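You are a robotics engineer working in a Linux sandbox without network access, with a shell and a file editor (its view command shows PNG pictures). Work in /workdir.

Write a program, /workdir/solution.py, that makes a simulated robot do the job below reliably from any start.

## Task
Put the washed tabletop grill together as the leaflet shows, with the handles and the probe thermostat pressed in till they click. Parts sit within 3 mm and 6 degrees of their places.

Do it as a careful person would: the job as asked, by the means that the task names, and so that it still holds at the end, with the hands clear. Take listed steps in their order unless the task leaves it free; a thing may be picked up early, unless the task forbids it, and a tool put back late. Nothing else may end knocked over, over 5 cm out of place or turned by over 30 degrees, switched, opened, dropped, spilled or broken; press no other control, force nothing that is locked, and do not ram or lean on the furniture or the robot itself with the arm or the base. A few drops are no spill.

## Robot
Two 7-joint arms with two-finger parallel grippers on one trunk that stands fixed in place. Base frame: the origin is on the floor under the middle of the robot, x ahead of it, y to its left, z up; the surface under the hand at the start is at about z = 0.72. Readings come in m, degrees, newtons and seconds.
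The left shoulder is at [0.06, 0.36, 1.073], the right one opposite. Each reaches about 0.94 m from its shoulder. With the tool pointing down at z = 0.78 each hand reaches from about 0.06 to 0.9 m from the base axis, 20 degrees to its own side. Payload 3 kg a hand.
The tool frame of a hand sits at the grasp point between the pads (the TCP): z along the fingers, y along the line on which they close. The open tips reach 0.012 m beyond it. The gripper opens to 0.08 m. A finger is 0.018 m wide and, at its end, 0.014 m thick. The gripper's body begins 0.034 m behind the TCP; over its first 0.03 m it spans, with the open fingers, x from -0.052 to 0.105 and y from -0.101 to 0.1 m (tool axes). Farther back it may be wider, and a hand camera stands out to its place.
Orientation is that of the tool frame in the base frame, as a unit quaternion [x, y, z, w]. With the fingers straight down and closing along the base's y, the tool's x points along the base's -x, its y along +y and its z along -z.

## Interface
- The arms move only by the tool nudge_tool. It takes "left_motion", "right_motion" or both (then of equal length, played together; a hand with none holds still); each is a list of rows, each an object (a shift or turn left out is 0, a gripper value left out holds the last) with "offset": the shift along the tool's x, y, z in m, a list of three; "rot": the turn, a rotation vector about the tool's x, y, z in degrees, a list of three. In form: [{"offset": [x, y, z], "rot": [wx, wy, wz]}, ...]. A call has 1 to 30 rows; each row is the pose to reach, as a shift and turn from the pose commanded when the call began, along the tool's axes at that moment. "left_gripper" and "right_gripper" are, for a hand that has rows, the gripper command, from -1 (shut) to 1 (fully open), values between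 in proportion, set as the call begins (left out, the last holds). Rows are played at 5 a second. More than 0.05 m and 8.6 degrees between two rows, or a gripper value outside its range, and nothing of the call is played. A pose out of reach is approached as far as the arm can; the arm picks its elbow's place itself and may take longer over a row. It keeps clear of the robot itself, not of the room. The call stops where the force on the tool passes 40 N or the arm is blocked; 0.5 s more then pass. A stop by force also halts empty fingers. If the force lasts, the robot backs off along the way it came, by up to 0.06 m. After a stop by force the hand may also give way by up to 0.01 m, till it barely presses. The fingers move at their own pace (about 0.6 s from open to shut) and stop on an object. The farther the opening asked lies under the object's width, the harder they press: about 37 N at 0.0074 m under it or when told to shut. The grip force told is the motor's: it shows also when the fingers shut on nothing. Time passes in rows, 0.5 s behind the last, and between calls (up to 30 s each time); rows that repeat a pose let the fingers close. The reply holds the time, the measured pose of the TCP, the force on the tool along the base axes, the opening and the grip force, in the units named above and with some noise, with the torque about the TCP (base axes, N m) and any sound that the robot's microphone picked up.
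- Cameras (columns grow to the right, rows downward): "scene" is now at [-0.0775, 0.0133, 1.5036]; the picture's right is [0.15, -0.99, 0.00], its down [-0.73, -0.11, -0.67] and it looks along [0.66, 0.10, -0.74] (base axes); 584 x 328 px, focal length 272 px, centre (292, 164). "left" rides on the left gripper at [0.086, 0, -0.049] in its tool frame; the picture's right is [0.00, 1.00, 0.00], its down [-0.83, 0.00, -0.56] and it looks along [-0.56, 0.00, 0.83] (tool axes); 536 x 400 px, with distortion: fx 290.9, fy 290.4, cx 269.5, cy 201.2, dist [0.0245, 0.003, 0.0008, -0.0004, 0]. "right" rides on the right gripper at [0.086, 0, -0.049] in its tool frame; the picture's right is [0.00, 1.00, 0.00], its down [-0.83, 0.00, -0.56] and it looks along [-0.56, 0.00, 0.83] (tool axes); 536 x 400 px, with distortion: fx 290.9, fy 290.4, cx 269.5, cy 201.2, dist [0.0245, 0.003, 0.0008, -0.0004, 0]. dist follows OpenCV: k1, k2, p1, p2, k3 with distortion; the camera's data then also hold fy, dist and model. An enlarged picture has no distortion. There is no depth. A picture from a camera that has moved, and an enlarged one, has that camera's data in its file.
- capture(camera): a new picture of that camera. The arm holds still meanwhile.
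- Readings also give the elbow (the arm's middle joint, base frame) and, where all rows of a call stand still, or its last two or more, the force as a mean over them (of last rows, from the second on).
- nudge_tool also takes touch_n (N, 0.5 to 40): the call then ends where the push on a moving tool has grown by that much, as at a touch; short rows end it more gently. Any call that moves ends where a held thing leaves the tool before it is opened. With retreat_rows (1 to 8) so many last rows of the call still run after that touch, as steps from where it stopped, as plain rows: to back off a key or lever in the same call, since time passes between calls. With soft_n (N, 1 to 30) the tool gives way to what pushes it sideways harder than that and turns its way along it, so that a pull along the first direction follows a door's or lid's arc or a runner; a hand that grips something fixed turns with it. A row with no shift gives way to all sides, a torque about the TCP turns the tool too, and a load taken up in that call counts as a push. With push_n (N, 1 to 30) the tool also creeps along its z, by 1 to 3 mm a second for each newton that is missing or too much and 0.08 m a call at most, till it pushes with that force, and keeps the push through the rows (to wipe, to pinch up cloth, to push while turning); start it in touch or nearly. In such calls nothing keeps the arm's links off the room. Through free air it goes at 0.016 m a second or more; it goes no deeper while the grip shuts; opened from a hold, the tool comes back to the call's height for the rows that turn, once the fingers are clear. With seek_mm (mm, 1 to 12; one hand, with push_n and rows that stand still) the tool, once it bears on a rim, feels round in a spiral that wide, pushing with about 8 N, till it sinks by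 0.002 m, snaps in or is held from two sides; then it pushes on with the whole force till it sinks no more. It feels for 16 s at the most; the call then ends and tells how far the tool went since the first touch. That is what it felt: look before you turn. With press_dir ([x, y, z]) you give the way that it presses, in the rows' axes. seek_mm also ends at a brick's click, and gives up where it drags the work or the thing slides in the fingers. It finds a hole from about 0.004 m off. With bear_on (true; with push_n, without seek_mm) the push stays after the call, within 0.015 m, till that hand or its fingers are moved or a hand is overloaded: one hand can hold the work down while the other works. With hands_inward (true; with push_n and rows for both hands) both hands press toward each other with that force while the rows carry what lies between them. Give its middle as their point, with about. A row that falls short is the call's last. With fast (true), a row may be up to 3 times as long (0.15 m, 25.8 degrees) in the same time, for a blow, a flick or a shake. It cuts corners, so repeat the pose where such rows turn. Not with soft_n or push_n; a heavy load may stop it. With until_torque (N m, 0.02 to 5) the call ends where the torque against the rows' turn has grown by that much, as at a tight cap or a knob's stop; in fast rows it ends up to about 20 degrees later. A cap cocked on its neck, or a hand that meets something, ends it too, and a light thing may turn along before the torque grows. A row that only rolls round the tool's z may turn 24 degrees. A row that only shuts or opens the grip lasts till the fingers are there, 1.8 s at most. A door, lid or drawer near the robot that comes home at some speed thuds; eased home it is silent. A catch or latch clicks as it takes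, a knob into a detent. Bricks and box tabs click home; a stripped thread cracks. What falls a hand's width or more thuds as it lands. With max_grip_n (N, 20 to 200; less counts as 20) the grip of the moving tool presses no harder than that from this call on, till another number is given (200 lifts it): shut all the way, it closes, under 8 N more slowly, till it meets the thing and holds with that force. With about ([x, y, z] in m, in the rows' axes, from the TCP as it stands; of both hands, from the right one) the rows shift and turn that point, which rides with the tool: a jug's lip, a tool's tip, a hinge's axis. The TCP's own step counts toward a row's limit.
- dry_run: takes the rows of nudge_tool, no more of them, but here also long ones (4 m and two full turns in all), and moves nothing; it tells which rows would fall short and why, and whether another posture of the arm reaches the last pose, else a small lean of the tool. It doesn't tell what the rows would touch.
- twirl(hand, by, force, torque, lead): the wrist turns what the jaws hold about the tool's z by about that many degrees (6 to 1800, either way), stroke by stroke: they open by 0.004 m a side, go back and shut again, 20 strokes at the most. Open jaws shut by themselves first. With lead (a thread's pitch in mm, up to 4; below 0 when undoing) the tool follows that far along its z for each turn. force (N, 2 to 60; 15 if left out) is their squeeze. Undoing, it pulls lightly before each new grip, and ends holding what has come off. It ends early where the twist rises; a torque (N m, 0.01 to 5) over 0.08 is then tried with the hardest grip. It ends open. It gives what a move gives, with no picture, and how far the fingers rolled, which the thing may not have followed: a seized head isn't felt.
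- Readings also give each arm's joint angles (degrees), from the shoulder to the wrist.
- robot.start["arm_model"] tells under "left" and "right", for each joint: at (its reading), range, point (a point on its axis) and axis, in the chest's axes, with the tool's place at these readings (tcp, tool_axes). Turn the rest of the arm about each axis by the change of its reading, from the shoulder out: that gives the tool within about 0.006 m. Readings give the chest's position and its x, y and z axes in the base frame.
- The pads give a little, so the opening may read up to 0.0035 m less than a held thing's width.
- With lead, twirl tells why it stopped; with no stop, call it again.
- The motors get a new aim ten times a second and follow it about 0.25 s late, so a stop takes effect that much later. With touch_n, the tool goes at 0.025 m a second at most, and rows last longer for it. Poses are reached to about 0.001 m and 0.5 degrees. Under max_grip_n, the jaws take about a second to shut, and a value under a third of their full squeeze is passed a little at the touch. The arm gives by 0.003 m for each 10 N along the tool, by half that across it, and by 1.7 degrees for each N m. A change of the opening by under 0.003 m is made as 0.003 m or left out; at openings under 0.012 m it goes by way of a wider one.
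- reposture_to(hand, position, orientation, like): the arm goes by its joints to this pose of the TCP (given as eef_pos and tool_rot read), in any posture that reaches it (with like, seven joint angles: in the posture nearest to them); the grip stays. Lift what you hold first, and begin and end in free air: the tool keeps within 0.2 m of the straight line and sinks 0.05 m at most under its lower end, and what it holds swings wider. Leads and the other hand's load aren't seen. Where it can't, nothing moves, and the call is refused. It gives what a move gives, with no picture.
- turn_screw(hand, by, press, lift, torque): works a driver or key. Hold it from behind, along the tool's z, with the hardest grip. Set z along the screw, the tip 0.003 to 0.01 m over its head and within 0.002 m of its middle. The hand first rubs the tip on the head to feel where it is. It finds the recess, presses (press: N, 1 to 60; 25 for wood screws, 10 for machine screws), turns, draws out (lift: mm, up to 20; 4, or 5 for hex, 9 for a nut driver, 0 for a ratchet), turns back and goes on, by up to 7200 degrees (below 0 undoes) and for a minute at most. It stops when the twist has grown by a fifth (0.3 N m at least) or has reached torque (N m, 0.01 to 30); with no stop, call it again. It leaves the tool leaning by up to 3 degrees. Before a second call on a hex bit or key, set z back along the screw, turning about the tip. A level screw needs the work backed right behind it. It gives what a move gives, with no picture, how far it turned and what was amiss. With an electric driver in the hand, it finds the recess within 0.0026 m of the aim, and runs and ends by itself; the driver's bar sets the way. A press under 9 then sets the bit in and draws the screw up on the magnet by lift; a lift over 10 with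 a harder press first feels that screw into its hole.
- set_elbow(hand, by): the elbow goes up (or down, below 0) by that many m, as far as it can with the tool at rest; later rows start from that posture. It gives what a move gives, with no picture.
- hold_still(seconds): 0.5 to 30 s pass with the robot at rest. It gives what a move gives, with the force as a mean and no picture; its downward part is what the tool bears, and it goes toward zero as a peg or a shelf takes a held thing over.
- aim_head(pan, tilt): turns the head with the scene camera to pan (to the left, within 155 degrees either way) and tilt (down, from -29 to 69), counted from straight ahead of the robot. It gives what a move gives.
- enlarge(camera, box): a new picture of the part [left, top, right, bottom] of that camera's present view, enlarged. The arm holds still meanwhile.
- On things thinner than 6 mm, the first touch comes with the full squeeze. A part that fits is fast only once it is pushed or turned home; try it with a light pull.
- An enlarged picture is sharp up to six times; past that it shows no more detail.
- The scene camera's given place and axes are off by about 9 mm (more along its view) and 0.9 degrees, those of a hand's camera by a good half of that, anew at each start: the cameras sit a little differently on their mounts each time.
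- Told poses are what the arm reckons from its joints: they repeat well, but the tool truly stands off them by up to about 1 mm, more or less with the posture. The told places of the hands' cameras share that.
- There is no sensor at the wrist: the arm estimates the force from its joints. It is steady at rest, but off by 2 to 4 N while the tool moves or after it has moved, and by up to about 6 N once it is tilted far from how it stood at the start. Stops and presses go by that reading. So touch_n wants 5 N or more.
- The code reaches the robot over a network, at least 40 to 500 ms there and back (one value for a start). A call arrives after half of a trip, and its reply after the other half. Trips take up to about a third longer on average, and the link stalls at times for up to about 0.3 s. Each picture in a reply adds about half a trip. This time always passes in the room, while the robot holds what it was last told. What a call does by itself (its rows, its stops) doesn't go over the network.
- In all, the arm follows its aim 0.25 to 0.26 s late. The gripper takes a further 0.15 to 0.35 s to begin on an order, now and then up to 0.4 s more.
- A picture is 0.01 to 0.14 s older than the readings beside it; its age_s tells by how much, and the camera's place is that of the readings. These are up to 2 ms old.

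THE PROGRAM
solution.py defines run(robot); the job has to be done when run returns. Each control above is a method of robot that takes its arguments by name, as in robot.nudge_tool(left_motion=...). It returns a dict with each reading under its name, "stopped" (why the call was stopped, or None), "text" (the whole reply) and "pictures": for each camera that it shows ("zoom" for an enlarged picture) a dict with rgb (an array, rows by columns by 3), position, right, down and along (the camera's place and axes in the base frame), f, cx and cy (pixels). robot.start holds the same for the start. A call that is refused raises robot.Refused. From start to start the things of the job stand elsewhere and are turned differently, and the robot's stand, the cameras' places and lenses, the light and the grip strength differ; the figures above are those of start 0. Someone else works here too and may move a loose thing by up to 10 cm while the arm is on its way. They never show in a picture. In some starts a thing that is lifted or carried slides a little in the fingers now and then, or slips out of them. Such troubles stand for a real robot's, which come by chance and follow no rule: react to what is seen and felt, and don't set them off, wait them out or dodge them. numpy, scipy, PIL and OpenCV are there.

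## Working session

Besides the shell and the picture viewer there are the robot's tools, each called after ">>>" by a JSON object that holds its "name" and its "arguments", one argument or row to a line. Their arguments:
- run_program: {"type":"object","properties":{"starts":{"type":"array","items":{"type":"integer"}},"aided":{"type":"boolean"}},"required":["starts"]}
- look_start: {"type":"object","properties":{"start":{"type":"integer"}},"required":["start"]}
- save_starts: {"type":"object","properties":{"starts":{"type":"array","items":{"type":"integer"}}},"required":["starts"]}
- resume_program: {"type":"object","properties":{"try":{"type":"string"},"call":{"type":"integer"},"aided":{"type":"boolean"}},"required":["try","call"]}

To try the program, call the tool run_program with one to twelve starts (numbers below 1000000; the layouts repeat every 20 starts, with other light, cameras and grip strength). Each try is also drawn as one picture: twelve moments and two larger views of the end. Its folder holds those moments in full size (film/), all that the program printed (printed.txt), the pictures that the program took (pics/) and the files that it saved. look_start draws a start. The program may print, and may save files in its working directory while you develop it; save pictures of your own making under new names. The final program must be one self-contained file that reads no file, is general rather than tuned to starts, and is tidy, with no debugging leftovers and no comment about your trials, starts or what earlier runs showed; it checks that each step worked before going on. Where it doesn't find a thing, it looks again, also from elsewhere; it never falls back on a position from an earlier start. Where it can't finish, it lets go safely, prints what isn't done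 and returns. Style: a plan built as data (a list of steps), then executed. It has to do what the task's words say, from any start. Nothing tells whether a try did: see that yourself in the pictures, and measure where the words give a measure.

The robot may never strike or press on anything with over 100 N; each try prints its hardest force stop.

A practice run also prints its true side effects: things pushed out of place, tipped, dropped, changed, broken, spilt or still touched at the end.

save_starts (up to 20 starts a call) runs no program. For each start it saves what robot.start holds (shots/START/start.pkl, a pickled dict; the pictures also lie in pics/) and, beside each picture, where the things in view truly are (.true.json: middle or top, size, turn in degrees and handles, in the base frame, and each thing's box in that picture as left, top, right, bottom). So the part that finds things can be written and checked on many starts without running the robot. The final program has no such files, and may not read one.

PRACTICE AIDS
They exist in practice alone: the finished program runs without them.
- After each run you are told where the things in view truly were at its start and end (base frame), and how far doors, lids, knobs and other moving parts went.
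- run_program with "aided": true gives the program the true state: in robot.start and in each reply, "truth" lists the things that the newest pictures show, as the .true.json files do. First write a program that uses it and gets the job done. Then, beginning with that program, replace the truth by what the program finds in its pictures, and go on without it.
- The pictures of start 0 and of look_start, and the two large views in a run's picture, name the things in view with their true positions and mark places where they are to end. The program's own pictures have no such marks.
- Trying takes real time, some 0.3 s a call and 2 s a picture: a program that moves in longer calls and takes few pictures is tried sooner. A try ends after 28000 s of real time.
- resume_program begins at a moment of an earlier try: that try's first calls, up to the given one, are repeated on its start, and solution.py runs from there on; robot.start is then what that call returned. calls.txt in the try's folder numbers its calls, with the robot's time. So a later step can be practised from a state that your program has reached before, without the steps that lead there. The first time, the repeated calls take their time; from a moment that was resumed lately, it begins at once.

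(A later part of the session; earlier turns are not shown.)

```bash
cd /workdir && wc -l src/*.py && cat src/a_head.py src/b_shape.py
```

```text
  112 src/a_head.py
  148 src/b_shape.py
  218 src/c_parts.py
  263 src/d_vision.py
  282 src/e_arm.py
  103 src/f_kinds.py
  139 src/g_bench.py
  116 src/h_planning.py
  533 src/i_job.py
   28 src/j_plan.py
 1942 total
"""Assembles the tabletop grill shown on the leaflet.

Every part is known by its shape. The hand cameras find it on the table, measure it in the fingers and measure the
place where it belongs; the steps of the leaflet are the list PLAN at the end of this file.
Lengths are in metres and angles in degrees, except that shapes and their places are given in millimetres.
"""
import copy
import functools
import itertools
import re
from dataclasses import dataclass, field

import cv2
import numpy as np
from scipy.linalg import block_diag
from scipy.ndimage import gaussian_filter1d
from scipy.spatial.transform import Rotation

MM = 0.001
X, Y, Z = np.eye(3)
OPEN = 80.0             # the widest opening of a hand, mm
TABLE_HEIGHT = 0.72


class Trouble(Exception):
    """A step did not go as planned."""


class Lost(Trouble):
    """A part is not where it should be."""

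    def __init__(self, part, how):
        super().__init__("the %s %s" % (part.kind.name, how))
        self.part = part


# ---------------------------------------------------------------------------------------------------------- poses

def turn(x=0.0, y=0.0, z=0.0):
    """The pose of a pure turn, given as a rotation vector in degrees."""
    pose = np.eye(4)
    pose[:3, :3] = cv2.Rodrigues(np.radians([float(x), float(y), float(z)]))[0]
    return pose


def shift(x=0.0, y=0.0, z=0.0):
    pose = np.eye(4)
    pose[:3, 3] = x, y, z
    return pose


def mm(x=0.0, y=0.0, z=0.0):
    return shift(x * MM, y * MM, z * MM)


def inv(pose):
    out = np.eye(4)
    out[:3, :3] = pose[:3, :3].T
    out[:3, 3] = -pose[:3, :3].T @ pose[:3, 3]
    return out


def apply(pose, points):
    return np.asarray(points) @ pose[:3, :3].T + pose[:3, 3]


def unit(v):
    return v / np.maximum(np.linalg.norm(v, axis=-1, keepdims=True), 1e-12)


def as_pose(step):
    """The pose for six numbers: a shift and a rotation vector in radians."""
    return shift(*step[:3]) @ turn(*np.degrees(step[3:6]))


def as_step(pose):
    return np.r_[pose[:3, 3], Rotation.from_matrix(pose[:3, :3]).as_rotvec()]


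def apart(a, b):
    """The distance and the angle between two poses."""
    step = as_step(inv(a) @ b)
    return np.linalg.norm(step[:3]), np.degrees(np.linalg.norm(step[3:]))


def heading(pose):
    return np.degrees(np.arctan2(pose[1, 0], pose[0, 0]))


def lean(pose):
    return np.degrees(np.arccos(np.clip(abs(pose[2, 2]), 0, 1)))


def spread(x, y, z, roll, pitch, yaw, about=np.eye(4)):
    """How far a pose may be off: millimetres along, and degrees round, the axes of a frame given in that pose."""
    axes, point = about[:3, :3], about[:3, 3]
    steps = np.block([[axes, np.cross(point, axes.T).T], [np.zeros((3, 3)), axes]])
    return steps * np.r_[np.array([x, y, z]) * MM, np.radians([roll, pitch, yaw])]


def around(centre, radius):
    """Points that span the room round a centre."""
    return np.array(centre) + radius * np.vstack([np.eye(3), -np.eye(3)]) * (1, 1, 0.4)


def turns(*angles):
    return [turn(z=angle) for angle in angles]


DOWN = turn(y=180)


# --------------------------------------------------------------------------------------------------------- shapes

class Shape:
    """A rigid thing as points along its edges, and convex solids that hide what lies behind them.

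    An edge with a radius stands for a round rod or a rounded corner, of which only the outline shows. An edge may
    have a side that is known to be the brighter one; unless the shape is painted so, this is due to the light from
    above and holds only while that face lies level.
    """
    SIDES = 10

    def __init__(self, spacing=2.5, painted=False):
        self.spacing, self.painted = spacing, painted
        self.edges = []
        self.planes = np.zeros((0, self.SIDES, 4))
        self.frame = np.zeros((0, 3))
        self.filling = np.zeros((0, 3))

    def add(self, points, tangents, radius=0.0, faces=((0, 0, 0), (0, 0, 0)), bright=(0, 0, 0), glare=0, mark=0):
        rows = np.zeros((len(points), 18))
        rows[:, 0:3], rows[:, 3:6], rows[:, 6] = points * MM, tangents, radius * MM
        rows[:, 7:13], rows[:, 13:16], rows[:, 16], rows[:, 17] = np.ravel(faces), bright, glare, mark
        self.edges = np.vstack([self.edges, rows]) if len(self.edges) else rows

    def line(self, a, b, **look):
        a, b = np.array(a, float), np.array(b, float)
        length = np.linalg.norm(b - a)
        count = max(int(length / self.spacing + 0.37), min(3, int(length + 0.37)), 1)
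        self.add(a + np.outer((np.arange(count) + 0.5) / count, b - a), unit(b - a), **look)

    def loop(self, corners, inside=0, **look):
        """A closed flat outline; inside is 1 where it encloses something brighter and -1 for something darker."""
        corners = np.array(corners, float)
        for a, b in zip(corners, np.roll(corners, -1, 0)):
            inward, along = corners.mean(0) - a, unit(b - a)
            self.line(a, b, bright=inside * unit(inward - along * (inward @ along)), **look)

    def rectangle(self, xs, ys, z, **look):
        self.loop([(xs[0], ys[0], z), (xs[1], ys[0], z), (xs[1], ys[1], z), (xs[0], ys[1], z)], **look)

    def circle(self, centre, size, axis=Z, inside=0, **look):
        u = unit(np.cross(axis, Y))
        v = np.cross(axis, u)
        count = max(12, int(np.pi * size / self.spacing + 0.37))
        angle = np.arange(count)[:, None] * 2 * np.pi / count
        outward = np.cos(angle) * u + np.sin(angle) * v
        self.add(np.array(centre) + outward * size / 2, np.cross(axis, outward), bright=-inside * outward, **look)

    def prism(self, outline, depth):
        """A solid: a flat convex outline swept along the vector depth."""
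        outline, depth = np.array(outline, float) * MM, np.array(depth, float) * MM
        corners = np.vstack([outline, outline + depth])
        normals = unit(np.vstack([np.cross(np.roll(outline, -1, 0) - outline, depth), -depth, depth]))
        anchors = np.vstack([outline, outline[0], outline[0] + depth])
        normals *= np.sign(np.sum(normals * (anchors - corners.mean(0)), 1, keepdims=True))
        planes = np.c_[normals, np.sum(normals * anchors, 1)]
        self.planes = np.concatenate([self.planes, planes[np.arange(self.SIDES) % len(planes)][None]])
        bottom, top = np.split(corners, 2)
        for a, b in zip([*bottom, *top, *bottom], [*np.roll(bottom, 1, 0), *np.roll(top, 1, 0), *top]):
            self.frame = np.vstack([self.frame, np.linspace(a, b, int(np.linalg.norm(b - a) / 0.008) + 2)])
        self.filling = np.vstack([self.filling, 0.6 * corners + 0.4 * corners.mean(0)])

    def block(self, xs, ys, zs):
        self.prism([(xs[0], ys[0], zs[0]), (xs[1], ys[0], zs[0]), (xs[1], ys[1], zs[0]), (xs[0], ys[1], zs[0])],
                   (0, 0, zs[1] - zs[0]))

    def rod(self, a, b, size, **look):
        a, b = np.array(a, float), np.array(b, float)
        along = unit(b - a)
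        u = unit(np.cross(along, X if abs(along[0]) < 0.9 else Y))
        angle = np.arange(8)[:, None] * np.pi / 4
        self.prism(a + size / 2 * (np.cos(angle) * u + np.sin(angle) * np.cross(along, u)), b - a)
        self.line(a, b, radius=size / 2, **look)

    def box(self, xs, ys, zs, rounding=0.0, **look):
        """A solid box with its twelve edges."""
        self.block(*[(low + 0.3 * rounding, high - 0.3 * rounding) for low, high in (xs, ys, zs)])
        inner = np.array([xs, ys, zs], float) + (rounding, -rounding)
        for axis, i, j in itertools.product(range(3), range(2), range(2)):
            u, v = (axis + 1) % 3, (axis + 2) % 3
            ends = np.zeros((2, 3))
            ends[:, axis], ends[:, u], ends[:, v] = inner[axis], inner[u, i], inner[v, j]
            faces = np.eye(3)[u] * (2 * i - 1), np.eye(3)[v] * (2 * j - 1)
            self.line(*ends, radius=rounding, faces=faces, **look)

    def outline(self, eye, up=Z):
        """The edges as they face an eye in the shape's frame: points, tangents, brighter sides and marks."""
        e = self.edges
        sharp = e[e[:, 6] == 0]
        lit = self.painted | (np.abs(np.cross(sharp[:, 3:6], sharp[:, 13:16]) @ up) > 0.6)
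        parts = [np.c_[sharp[:, 0:6], sharp[:, 13:16] * lit[:, None], sharp[:, 17]]]
        e = e[e[:, 6] > 0]
        ray = eye - e[:, 0:3]
        ray -= e[:, 3:6] * np.sum(ray * e[:, 3:6], 1, keepdims=True)
        sine = np.minimum(e[:, 6:7] / np.maximum(np.linalg.norm(ray, axis=1, keepdims=True), 1e-9), 1)
        for side in (1, -1):
            outward = side * np.cross(e[:, 3:6], unit(ray)) * np.sqrt(1 - sine ** 2) + unit(ray) * sine
            shows = (np.sum(outward * e[:, 7:10], 1) >= 0) & (np.sum(outward * e[:, 10:13], 1) >= 0)
            rows = np.c_[e[:, 0:3] + outward * e[:, 6:7], e[:, 3:6], -outward * e[:, 16:17], e[:, 17]]
            parts.append(rows[shows])
        rows = np.vstack(parts)
        return rows[:, 0:3], rows[:, 3:6], rows[:, 6:9], rows[:, 9]

    def hides(self, eye, points, margin):
        """Which of the points, given in the shape's frame, are hidden from the eye by the solids grown by margin."""
        if not len(self.planes) or not len(points) or self.beside(np.vstack([eye, points])):
            return np.zeros(len(points), bool)
        normals = self.planes[..., :3]
        room = (self.planes[..., 3] + margin - normals @ eye)[..., None]
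        rate = normals @ (points - eye).T
        rate[np.abs(rate) < 1e-12] = 1e-12
        at = room / rate
        enters = np.where(rate < 0, at, 0).max(1)
        leaves = np.where(rate > 0, at, 1).min(1)
        return (enters < leaves).any(0)

    def bounds(self):
        return np.array([self.frame.min(0), self.frame.max(0)])

    def middle(self):
        return self.bounds.mean(0)

    def size(self):
        return np.linalg.norm(self.bounds[1] - self.bounds[0])

    def beside(self, points):
        """Whether all the points lie beyond one side of the shape's bounds."""
        return np.any(points.min(0) > self.bounds[1] + MM) or np.any(points.max(0) < self.bounds[0] - MM)

    def distance(self, points, most):
        """How far the nearest of the points, given in the shape's frame, is from the solids; below zero within."""
        points = points[np.all((points > self.bounds[0] - most) & (points < self.bounds[1] + most), 1)]
        return (self.planes[..., :3] @ points.T - self.planes[..., 3:]).max(1).min(initial=most)


def room_between(bodies, others, most=0.02):
    """The least distance between two lists of (shape, pose), as far as it is under most."""
    for (a, pose_a), (b, pose_b) in itertools.product(bodies, others):
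        if np.linalg.norm(apply(pose_a, a.middle) - apply(pose_b, b.middle)) < (a.size + b.size) / 2 + most:
            relative = inv(pose_a) @ pose_b
            most = min(most, a.distance(apply(relative, b.frame), max(most, 0)),
                       b.distance(apply(inv(relative), a.frame), max(most, 0)))
    return most
```

```bash
cd /workdir && cat src/i_job.py
```

```text
# --------------------------------------------------------------------------------------------------- getting about

class Pilot:
    """Moves the two arms about over the table."""

    def __init__(self, robot):
        self.robot = robot
        self.arms = Arm(robot, "right"), Arm(robot, "left")
        self.bench = None

    def travel(self, arm, pose, gap=None):
        """Takes a hand up, across at a height at which it clears everything, and down to a pose."""
        if pose is not arm.home:
            self.park(but=arm)
        speed = arm.load.kind.speed if arm.load else 1.0
        for height in min(arm.pose[2, 3], pose[2, 3]) + np.arange(0, 0.3, 0.015):
            path = arm.route(pose, height)
            if self.is_clear(arm, path, gap):
                break
        for leg in (path[:1], path[1:], [pose]):
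            distance, angle = apart(arm.pose, leg[-1])
            if distance > 3 * MM or angle > 1:
                arm.move(*leg, speed=speed, gap=gap if len(leg) > 1 else None)
            if len(leg) > 1:
                arm.raise_elbow()
        if gap is not None and abs(arm.opening - gap) > 3:
            arm.set_gap(gap)

    def is_clear(self, arm, path, gap):
        if self.bench is None:
            return True
        others = self.bench.bodies(arm.load) + [(SURROUNDINGS, self.bench.table), (TOP, self.bench.table @ mm(z=35))]
        for a, b in zip(path, path[1:]):
            step = as_step(inv(a) @ b)
            for share in np.linspace(0, 1, int(np.linalg.norm(step) / 0.03) + 2):
                if room_between(arm.bodies(a @ as_pose(step * share), gap), others, 12 * MM) < 12 * MM:
                    return False
        return True

    def park(self, but=None):
        for arm in self.arms:
            if arm is not but and apart(arm.pose, arm.home)[0] > 0.03:
                self.travel(arm, arm.home, OPEN)


# -------------------------------------------------------------------------------------------------------- looking

RIGHT_HAND_KINDS = [CUP, THERMOSTAT, ELEMENT, WARMER, HANDLE, CHUTE, INSULATOR]
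AREAS = [((0.0, 0.38), 0.36, [PLATE, REFLECTOR]),           # middle, viewing distance, and the kinds likely there
         ((0.16, 0.0), 0.24, [BACK_GUARD, SIDE_GUARD]),
         ((0.0, -0.24), 0.32, RIGHT_HAND_KINDS),
         ((0.0, -0.46), 0.34, RIGHT_HAND_KINDS)]
ANGLES = [(0, 22), (75, 22), (-75, 22), (40, 35), (-40, 35), (0, 42)]       # bearings and slants to look from
CALIBRATION_ANGLES = [(0, 15), (50, 30), (-60, 34), (-120, 34), (-180, 25), (0, 45), (25, 42), (-25, 42)]


def sight_housing(view, near, radius, grid, sweep, others=()):
    """The best fit of the housing within a radius of a pose and a sweep of turns."""
    poses = search(view, HOUSING, turn(z=heading(near)), near[:3, 3], radius, grid, sweep, keep=4)
    fits = [fit(HOUSING, pose, [view], spread(2 * grid, 2 * grid, 4, 0.6, 0.6, 1), others) for pose in poses]
    return max(fits, key=lambda found: found.score, default=Fit(near))


def best_fit(shape, pose, views, doubt, wider, others, last=None):
    """A fit within the doubt, or, where this is clearly better, within so many times that round the last pose."""
    near = fit(shape, pose, views, doubt, others)
    if near.score > 0.85:
        return near
    far = fit(shape, pose if last is None else last, views, doubt * wider, others)
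    return far if far.score > near.score + 0.07 else near


class Scout(Pilot):
    """Finds the housing and the parts."""

    def __init__(self, robot):
        super().__init__(robot)
        self.head = Camera(robot, "scene", np.eye(4))

    def look(self, arm, target, bearing, slant, distance, points=None):
        """A hand camera's picture of a target, or None where that viewpoint is awkward."""
        pose = arm.viewpoint(target, bearing, slant, distance)
        if arm.strain(pose) > 5 or self.bench.room(arm.bodies(pose, OPEN)) < 0.02:
            return None
        self.travel(arm, pose, OPEN)
        return arm.picture(points)

    def inspect(self, centre, distance, points=None, first=0):
        """Two views of a spot from different sides, by whichever arm can take them."""
        views = []
        for arm in sorted(self.arms, key=lambda arm: np.linalg.norm(arm.points[0] - centre)):
            for bearing, slant in ANGLES[first:] + ANGLES[:first]:
                if len(views) < 2:
                    views += filter(None, [self.look(arm, centre, -bearing * arm.side, slant, distance, points)])
        return views

    def overview(self, points=None):
        view = self.head.picture(np.eye(4), points)
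        view.blockers = [body for arm in self.arms for body in (arm.limbs(), *arm.bodies(arm.pose)[:2])]
        return view

    def find_housing(self):
        """The red housing's rough pose, from the head camera."""
        for pan, tilt in ((None, None), (0, 48), (25, 45), (-25, 45)):
            if pan is not None:
                self.head.place = View(self.robot.aim_head(pan=pan, tilt=tilt)["pictures"]["scene"]).told
            view = self.overview()
            red, green, blue = np.moveaxis(view.smooth, 2, 0)
            mask = ((red > 1.8 * green) & (red > 1.8 * blue) & (red > 40)).astype(np.uint8)
            _, _, stats, centres = cv2.connectedComponentsWithStats(cv2.dilate(mask, np.ones((3, 3))))
            for blob in np.argsort(-stats[1:, cv2.CC_STAT_AREA])[:3] + 1:
                centre = view.ground(centres[blob], TABLE_HEIGHT + 0.04)[0]
                close = self.overview(around(centre, 0.2))
                found = sight_housing(close, shift(*centre[:2], TABLE_HEIGHT), 0.07, 2.5, 90)
                if found.score > 0.5:
                    return shift(*found.pose[:2, 3], TABLE_HEIGHT) @ turn(z=heading(found.pose))
        raise Trouble("the housing is not to be seen")

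    def calibrate_hand(self, arm, housing, doubt):
        """Finds how a hand's camera truly sits; returns the housing's pose as it shows then."""
        centre = apply(housing, (0, 0, 0.05))
        ahead = np.degrees(np.arctan2(*(centre - arm.points[0])[1::-1]))
        for aside in (0, 20, -20):
            views, sightings, arm.camera.mount[:] = [], [], np.eye(4)
            for bearing, slant in CALIBRATION_ANGLES:
                bearing = ahead + aside + bearing * arm.side
                view = len(views) < 4 and self.look(arm, centre, bearing, slant, 0.3, around(centre, 0.17))
                for level in (0, 12, -12) if view else ():
                    found = sight_housing(view, mm(z=level) @ housing, 0.05, 1.5, 8)
                    if found.score > 0.82:
                        views.append(view)
                        sightings.append(found.pose)
                        break
            if len(views) > 1:
                pad_view = arm.picture()
                pad_view.blockers = []
                pose, factor, strays = calibrate(pad_view, HOUSING, housing, doubt, views, sightings)
                if strays < 4 * MM:
                    arm.camera.focal_scale = factor
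                    return pose
        raise Trouble("the %s camera cannot be calibrated" % arm.name)

    def get_bearings(self):
        """Finds the housing, and by it how the three cameras truly sit."""
        self.park()
        housing, doubt = self.find_housing(), spread(20, 20, 3, 0.1, 0.1, 5)
        self.bench = Bench(housing)
        for arm in sorted(self.arms, key=lambda arm: np.linalg.norm(arm.points[0] - housing[:3, 3])):
            housing, doubt = self.calibrate_hand(arm, housing, doubt), spread(1, 1, 1, 0.1, 0.1, 0.15)
        self.bench = Bench(housing)
        self.park()
        view = self.overview(around(apply(housing, HOUSING.middle), 0.17))
        found = sight_housing(view, housing, 0.05, 1.5, 8)
        found = fit(HOUSING, found.pose, [view], spread(6, 6, 6, 1, 1, 1))
        self.head.mount[:] = inv(view.told) @ housing @ inv(found.pose) @ view.pose

    def examine(self, kind, pose, but=None, doubt=None):
        """A closer look from two sides at a place where a part seems to be."""
        shape = kind.shape
        middle = apply(pose, shape.middle)
        views = self.inspect(middle, max(0.19, shape.size), np.vstack([apply(pose, shape.frame), around(middle, 0.05)]))
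        if not views:
            return Fit(pose)
        doubt = spread(2.5, 2.5, 3, 3, 3, 3, upright_at(shape, pose)) if doubt is None else doubt
        return best_fit(shape, pose, views, doubt, 2.5, self.bench.bodies(but))

    def recognise(self, kind, views, levels=(4,), doubtful=0):
        """Adds the missing parts of a kind that show in the views; so many doubtful places get a closer look."""
        bench, tried = self.bench, []
        for found in bench.candidates(kind, views, levels) if bench.missing(kind) else []:
            middle = apply(found.pose, kind.shape.middle)
            if not bench.missing(kind) or found.score < 0.45:
                break
            if any(np.linalg.norm(middle - other) < 8 * MM for other in tried):
                continue
            if not bench.plausible(kind, found.pose, views):
                continue
            if found.score < 0.74:
                if len(tried) >= doubtful:
                    break
                tried.append(middle)
                found = bench.discount(kind, self.examine(kind, found.pose))
            if found.score > 0.68:
                bench.parts.append(Part(kind, found.pose))

    def survey(self, kinds):
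        """Looks over the areas where parts of these kinds are likely to be."""
        seen = []
        for (x, y), distance, likely in AREAS:
            wanted = [kind for kind in likely if kind in kinds and self.bench.missing(kind)]
            if wanted:
                views = self.inspect(apply(self.bench.table, (x, y, 0.01)), distance)
                seen += [(kind, views) for kind in wanted]
                for kind in wanted:
                    self.recognise(kind, views)
        for kind, views in seen:
            self.recognise(kind, views, doubtful=2)

    def scan(self, kind, spot, distance, first=0):
        """Looks for parts of a kind round a spot of the table, and on the housing if that is near."""
        bench = self.bench
        near = np.all(np.abs(apply(inv(bench.housing), spot)[:2]) < (0.16, 0.22))
        covered = any(part.kind is PLATE and part.seated for part in bench.parts)
        levels = (4,) if not near else (4, 67) if covered else (4, 40, 60)
        views = self.inspect(np.r_[spot[:2], bench.table[2, 3] + 0.01 + 0.03 * near], distance, first=first)
        self.recognise(kind, views, levels, doubtful=2)

    def find(self, kind):
        """Sees to it that a loose part of the kind is known: looks where one was lost, and then ever more widely."""
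        bench = self.bench
        for part in [part for part in bench.lost if part.kind is kind]:
            bench.lost.remove(part)
            self.scan(kind, part.middle, 0.3)
        if not bench.loose(kind):
            self.survey([kind])
        last = [spot for other, spot, _, _ in bench.misses if other is kind][-1:] + [bench.housing[:3, 3]]
        spots = [apply(bench.table, (x, y, 0)) for x in (-0.11, 0.11) for y in np.arange(-0.5, 0.55, 0.2)]
        for spot in sorted(spots, key=lambda spot: np.linalg.norm(spot - last[0])):
            if not bench.loose(kind):
                self.scan(kind, spot, 0.27, first=1)
        if not bench.loose(kind):
            raise Trouble("no %s is to be found" % kind.name)

    def follow_housing(self, newest=None):
        """A view from the head; by it, the housing and what is seated in it are followed if they have moved."""
        bench = self.bench
        view = self.overview(apply(bench.housing, around((-0.02, 0, 0.06), 0.19)))
        others = bench.bodies()[1:]
        found = fit(HOUSING, bench.housing, [view], spread(1.5, 1.5, 0.1, 0.02, 0.02, 0.5), others)
        if found.score < 0.55 and found.count > 150:
            found = max(found, sight_housing(view, bench.housing, 0.12, 2.0, 60, others), key=lambda f: f.score)
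        if found.score >= 0.55 and found.count > 150:
            for part in bench.parts:
                if part.seated or part is newest:
                    part.pose = found.pose @ inv(bench.housing) @ part.pose
            bench.housing = found.pose
        return view

    def close_view(self, arm, part, place, mend):
        """A hand camera's picture of a part at a place.

        mend is the small shift that makes the hand's told pose agree with the housing. It is improved by what shows
        of the housing, applied to the view, and returned with it.
        """
        bench, shape = self.bench, part.kind.shape
        points = np.vstack([apply(pose, shape.frame) for pose in (part.pose, bench.housing @ place.pose)])
        view = arm.picture(np.vstack([points, around(points.mean(0), 0.06)]))
        doubt = spread(0.8, 0.8, 0.6, 0.1, 0.1, 0.1, inv(bench.housing) @ arm.pose)
        found = fit(HOUSING, inv(mend) @ bench.housing, [view], doubt, bench.bodies()[1:])
        if found.score > 0.6:
            mend = bench.housing @ inv(found.pose)
        view.told, view.tool = mend @ view.told, mend @ view.tool
        return view, mend


# ------------------------------------------------------------------------------------------------------- handling

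class Job(Scout):
    """Carries out the steps of the plan."""

    def __init__(self, robot):
        super().__init__(robot)
        self.origin = None          # the pose from which the held part was taken, and the shift that freed it
        self.placings = []          # each place at which a part has been let go

    def take(self, part, move):
        bench, arm, hold, shape = self.bench, move.arm, move.hold, part.kind.shape
        part.pose = part.pose @ move.pick_twin
        tool = part.pose @ hold.pose @ turn(x=move.slack)
        self.travel(arm, tool @ BACK_OFF, hold.opening)
        enough = 0.55 if bench.misses_at(part) else 0.72
        bench.misses.append((part.kind, part.middle, arm, hold))
        view = arm.picture(np.vstack([apply(part.pose, shape.frame), around(tool[:3, 3], 0.04)]))
        doubt = spread(1.5, 1.5, 1, 1, 1, 1.5, upright_at(shape, part.pose))
        if part.kind.sway:
            doubt = spread(1.5, 1.5, 1, 1, 0.1, 1.5, shift(*shape.middle))
        found = best_fit(shape, part.pose, [view], doubt, (3, 3, 1, 1, 1, 3), bench.bodies(part))
        if found.score < enough:
            raise Lost(part, "is not where it was")
        part.pose = found.pose
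        tool = part.pose @ hold.pose @ turn(x=move.slack)
        arm.settle(tool @ mm(z=-32))
        depth = part.kind.reach_down
        touched = arm.feel(tool @ mm(z=-8), 7, 4, expected=0) or arm.feel(tool @ mm(z=depth), 5, expected=depth + 2)
        if (inv(tool) @ arm.pose)[2, 3] < -3.5 * MM:
            raise Lost(part, "is not free to be grasped")
        if touched:
            arm.move(arm.pose @ mm(z=-1), speed=0.1)
        if part.kind.sway and move.slack:
            most = np.radians(part.kind.sway)
            angle = np.clip((tool @ inv(hold.pose))[2, 1], -most, most) - part.pose[2, 1]
            arm.go(shift(*-part.pose[:3, 1] * angle * (hold.pose[2, 3] - 15 * MM)) @ arm.pose, speed=0.05)
        arm.set_gap(0)
        if not max(hold.width - 3.6, 0.7) < arm.opening < hold.width + 3 + abs(move.slack) / 4:
            raise Lost(part, "did not come between the fingers as it should")
        bench.misses.pop()
        if part.place is None and part.kind in (CHUTE, INSULATOR, HANDLE) and lean(part.pose) < 20:
            bench.holders.append(part.body)
        arm.load, arm.hold, arm.grip, part.seated = part, hold, inv(hold.pose), False
        self.origin = arm.pose @ arm.grip, self.way_out(part.place) if part.place else mm(z=30)
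        arm.swing(arm.pose, 0, 1)
        if arm.feel(self.origin[1] @ arm.pose, 14, stride=4):
            bench.misses.append((part.kind, part.middle, arm, hold))
            arm.load = None
            raise Lost(part, "is stuck")

    def way_out(self, place):
        return shift(*self.bench.housing[:3, :3] @ place.clear * MM)

    def measure_grip(self, part, move, mend, grip, pitch=1.2):
        """Measures how a part lies in the fingers, where it is expected as grip says, to within a pitch in degrees."""
        arm, overview = move.arm, self.follow_housing()
        view, mend[:] = self.close_view(arm, part, move.place, mend)
        doubt = spread(1.2, 0.7, 1.5, 0.7, pitch, 0.5, inv(grip))
        found = best_fit(part.kind.shape, view.tool @ grip, [view, overview], doubt, (4, 2, 4, 3, 7, 3),
                         self.bench.bodies(part), view.tool @ arm.grip)
        if found.score < 0.5:
            raise Trouble("the %s cannot be made out in the fingers" % part.kind.name)
        arm.grip = inv(view.tool) @ found.pose

    def show_face(self, part, move, mend, hover):
        """Measures a guard that the cameras would see edge on, while its face is turned towards the head."""
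        arm, here = move.arm, shift(*hover[:3, 3])
        towards = unit(self.head.place[:3, 3] - hover[:3, 3])
        poses = [mm(z=8) @ here @ turn(z=angle) @ inv(here) @ hover for angle in (0, 20, -20, 40, -40, 60, -60)]
        poses = [pose for pose in poses if abs((pose @ arm.grip)[:3, 1] @ towards) > 0.3 and arm.strain(pose) < 15]
        if poses:
            self.travel(arm, poses[0])
            self.measure_grip(part, move, mend, arm.grip)

    def line_up(self, part, move, mend, aside):
        """Brings the held part exactly before its place; returns the tool's pose at which it will be in there."""
        bench, arm, place = self.bench, move.arm, move.place
        target = shift(*place.pose[:3, :3] @ mm(*aside)[:3, 3]) @ move.target
        grip, pitch = (arm.grip, 0.3) if place.wall else (inv(move.hold.pose), 1.2)
        for _ in range(4):
            self.measure_grip(part, move, mend, grip, pitch)
            goal = mm(z=place.drop) @ inv(mend) @ bench.housing @ target @ inv(arm.grip)
            before = self.way_out(place) @ goal
            distance, angle = apart(arm.pose, before)
            if arm.solve(goal) is None:
                raise Trouble("the %s has turned too far in the fingers" % part.kind.name)
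            if distance > 10 * MM:
                arm.move(mm(z=(arm.pose[2, 3] - before[2, 3]) / MM) @ before, speed=0.3)
            arm.settle(before)
            if distance < 4 * MM and angle < 2.5:
                break
        if place.clear[2] == 0:
            goal = self.level_with_table(arm, place, goal)
        return goal

    def level_with_table(self, arm, place, goal):
        """Sets the height at which a part goes in from the front by touching the table with it."""
        height = place.pose[2, 3] + place.drop * MM
        if arm.feel(shift(z=-height - 4 * MM) @ arm.pose, 5, expected=7):
            goal = shift(z=np.clip(arm.pose[2, 3] + height - goal[2, 3], -4 * MM, 4 * MM)) @ goal
        arm.settle(self.way_out(place) @ goal)
        return goal

    def insert(self, arm, place, goal, seek):
        """Feels the held part into its place; returns whether it has got so far that the hand may let go."""
        inward = -unit(self.way_out(place)[:3, 3])

        def short():
            return (goal[:3, 3] - arm.pose[:3, 3]) @ inward / MM

        arm.clicked = False
        if arm.hold.hang:
            arm.feel(goal, 8, stride=2)
            goal = arm.swing(goal, 1, 0)
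            arm.feel(mm(z=-5) @ goal, 5)
            return True
        arm.feel(shift(*inward * (0 if place.drop and place.clear[2] else 6 * MM)) @ goal, 8, stride=2)
        if place.clear[2] == 0 and not place.clicks and short() > 1:
            arm.feel(shift(*inward * 5 * MM) @ goal, 11)
        if seek and short() > place.guided:
            arm.seek(inward, 8)
        if short() > place.guided:
            return False
        if place.wall:
            self.lean_on_wall(arm, place)
        return not place.clicks or self.press_home(arm, inward, goal)

    def lean_on_wall(self, arm, place):
        """Leans a guard a little on one wall of its slot, in which it would otherwise tip farther to either side."""
        seat = self.bench.housing @ place.pose
        leaning = mm(0, place.wall, 14.5) @ turn(x=-1.3 * place.wall) @ mm(z=-14)
        arm.go(seat @ leaning @ inv(seat) @ arm.pose, speed=0.04)

    def press_home(self, arm, inward, goal):
        """Presses the held part in, ever harder, till it clicks; without a click, a light pull tells if it is fast."""
        for force, depth in ((16, 6), (25, 8), (30, 11), (35, 16)):
            if not arm.clicked and not arm.feel(shift(*inward * depth * MM) @ goal, force):
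                arm.move(shift(*inward * -2 * MM) @ arm.pose, speed=0.05)
        return arm.clicked or bool(arm.feel(shift(*inward * -8 * MM) @ arm.pose, 6))

    def put(self, part, move):
        arm, place, mend = move.arm, move.place, np.eye(4)
        tool = self.bench.housing @ move.target @ inv(arm.grip)
        if place.clear[2] == 0:
            self.travel(arm, mm(z=95) @ tool)
            _, mend = self.close_view(arm, part, place, mend)
        hover = mm(z=place.drop + 22) @ self.way_out(place) @ tool
        for count, aside in enumerate(place.tries):
            if place.wall:
                self.show_face(part, move, mend, hover)
            if place.wall or not count:
                self.travel(arm, hover)
            goal = self.line_up(part, move, mend, aside or ())
            if self.insert(arm, place, goal, seek=aside is None):
                self.let_go(arm)
                self.placings.append(place)
                part.pose, part.place = self.bench.housing @ place.pose @ move.place_twin, place
                return self.verify(arm, part, mend)
            arm.feel(self.way_out(place) @ goal, 14, stride=4)
        raise Trouble("the %s does not go into its place" % part.kind.name)

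    def let_go(self, arm):
        arm.load = None
        if arm.squeezes:
            arm.set_gap(arm.opening + 9)
        arm.move(arm.pose @ BACK_OFF, speed=0.4)

    def verify(self, arm, part, mend):
        """Measures a part that has just been put down; returns whether it sits in its place."""
        shape, overview = part.kind.shape, self.follow_housing(part)
        view, _ = self.close_view(arm, part, part.place, mend)
        doubt = spread(*part.place.play)
        found = best_fit(shape, part.pose, [view, overview], doubt, 3, self.bench.bodies(part))
        if found.score < 0.55 or not self.is_at(part, found.pose):
            self.park()
            self.follow_housing(part)
            first, found = found, self.examine(part.kind, part.pose, part, doubt)
            if found.score < 0.7:
                found = max(found, self.examine(part.kind, first.pose, part), key=lambda found: found.score)
        if part.place.clicks and arm.clicked and (found.score < 0.55 or apart(found.pose, part.pose)[0] < 7 * MM):
            return True
        if found.score < 0.55:
            raise Lost(part, "has not stayed in its place")
        sits = self.is_at(part, found.pose)
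        if not (sits and part.place.wall):
            part.pose = found.pose
        return sits

    def is_at(self, part, pose):
        """Whether a measured pose agrees with the one that a part has in its place."""
        shape = part.kind.shape
        outward = unit(self.way_out(part.place)[:3, 3])
        proud = (apply(pose, shape.frame) - apply(part.pose, shape.frame)) @ outward
        aside = np.linalg.norm(apply(pose, shape.middle) - part.middle)
        within = min(part.place.within + 0.5 * (self.placings.count(part.place) - 1), 4)
        return proud.max() < 4.5 * MM and aside < within * MM and apart(pose, part.pose)[1] < 6

    def put_back(self, arm):
        """Takes the held part back to where it came from, or failing that sets it down where the hand is."""
        part, (pose, way_out) = arm.load, self.origin
        tool = pose @ arm.hold.tip() @ inv(arm.grip)
        try:
            self.travel(arm, mm(z=10) @ way_out @ tool)
            if not arm.feel(way_out @ tool, 6, stride=3) and not arm.feel(tool, 7, stride=2, expected=4):
                arm.feel(mm(z=-5) @ arm.swing(tool, 1, 0), 6)
        except Trouble:
            if arm.load:
                arm.feel(mm(z=-200) @ arm.pose, 6, stride=3)
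        finally:
            self.bench.lose(part)

    def recover(self, arm):
        """Frees a hand after a trouble, and sees whether the housing has kept its place."""
        if arm.load:
            self.put_back(arm)
        self.let_go(arm)
        self.park()
        self.follow_housing()

    def choose(self, kind, seat):
        """The next move by which a part of the kind gets to a seat, and the part that is moved in it."""
        bench = self.bench
        self.find(kind)
        loose = bench.loose(kind)
        for parts, with_stops in itertools.product((list(filter(bench.is_urgent, loose)), loose), (False, True)):
            plans = [(*plan_moves(bench, self.arms, part, seat, stops_for(bench, part) if with_stops else []), part)
                     for part in parts]
            cost, moves, part = min(plans, key=lambda plan: plan[0], default=(np.inf, [], None))
            if cost < (np.inf if with_stops else 20):
                return part, moves[0]
        for other in bench.neighbours(loose[0], 0.2)[:3] if bench.misses_at(loose[0]) else []:
            move = plan_room(bench, self.arms, loose[0], seat, other)
            if move:
                return other, move
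        bench.misses.append((kind, loose[0].middle, None, None))
        raise Lost(loose[0], "cannot be brought to its place by either hand")

    def attempt(self, kind, seat):
        """One pick and place on the way to a seat; returns whether a part sits there after it."""
        arm = None
        try:
            part, move = self.choose(kind, seat)
            arm = move.arm
            self.take(part, move)
            part.seated = self.put(part, move) and move.place is seat
            return part.seated
        except Trouble as trouble:
            if isinstance(trouble, Lost):
                self.bench.lose(trouble.part)
            if arm:
                self.recover(arm)
            raise

    def carry_out(self, kind, seat):
        """Brings a part of the kind to its seat, whatever comes between, or raises the last trouble."""
        last, told = Trouble("the %s does not sit in its place" % kind.name), []
        for _ in range(14):
            try:
                if self.attempt(kind, seat):
                    return
            except Trouble as trouble:
                last, told = trouble, told + [str(trouble)]
                if not isinstance(trouble, Lost) and told.count(told[-1]) > 2:
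                    break
        raise last

    def withdraw(self):
        """Sets down what a hand still holds, and takes both hands away."""
        for arm in self.arms:
            try:
                if arm.load:
                    self.recover(arm)
                self.park(but=self.arms[arm is self.arms[0]])
            except (Trouble, self.robot.Refused) as trouble:
                print("The %s hand is not clear, since %s." % (arm.name, trouble))
```

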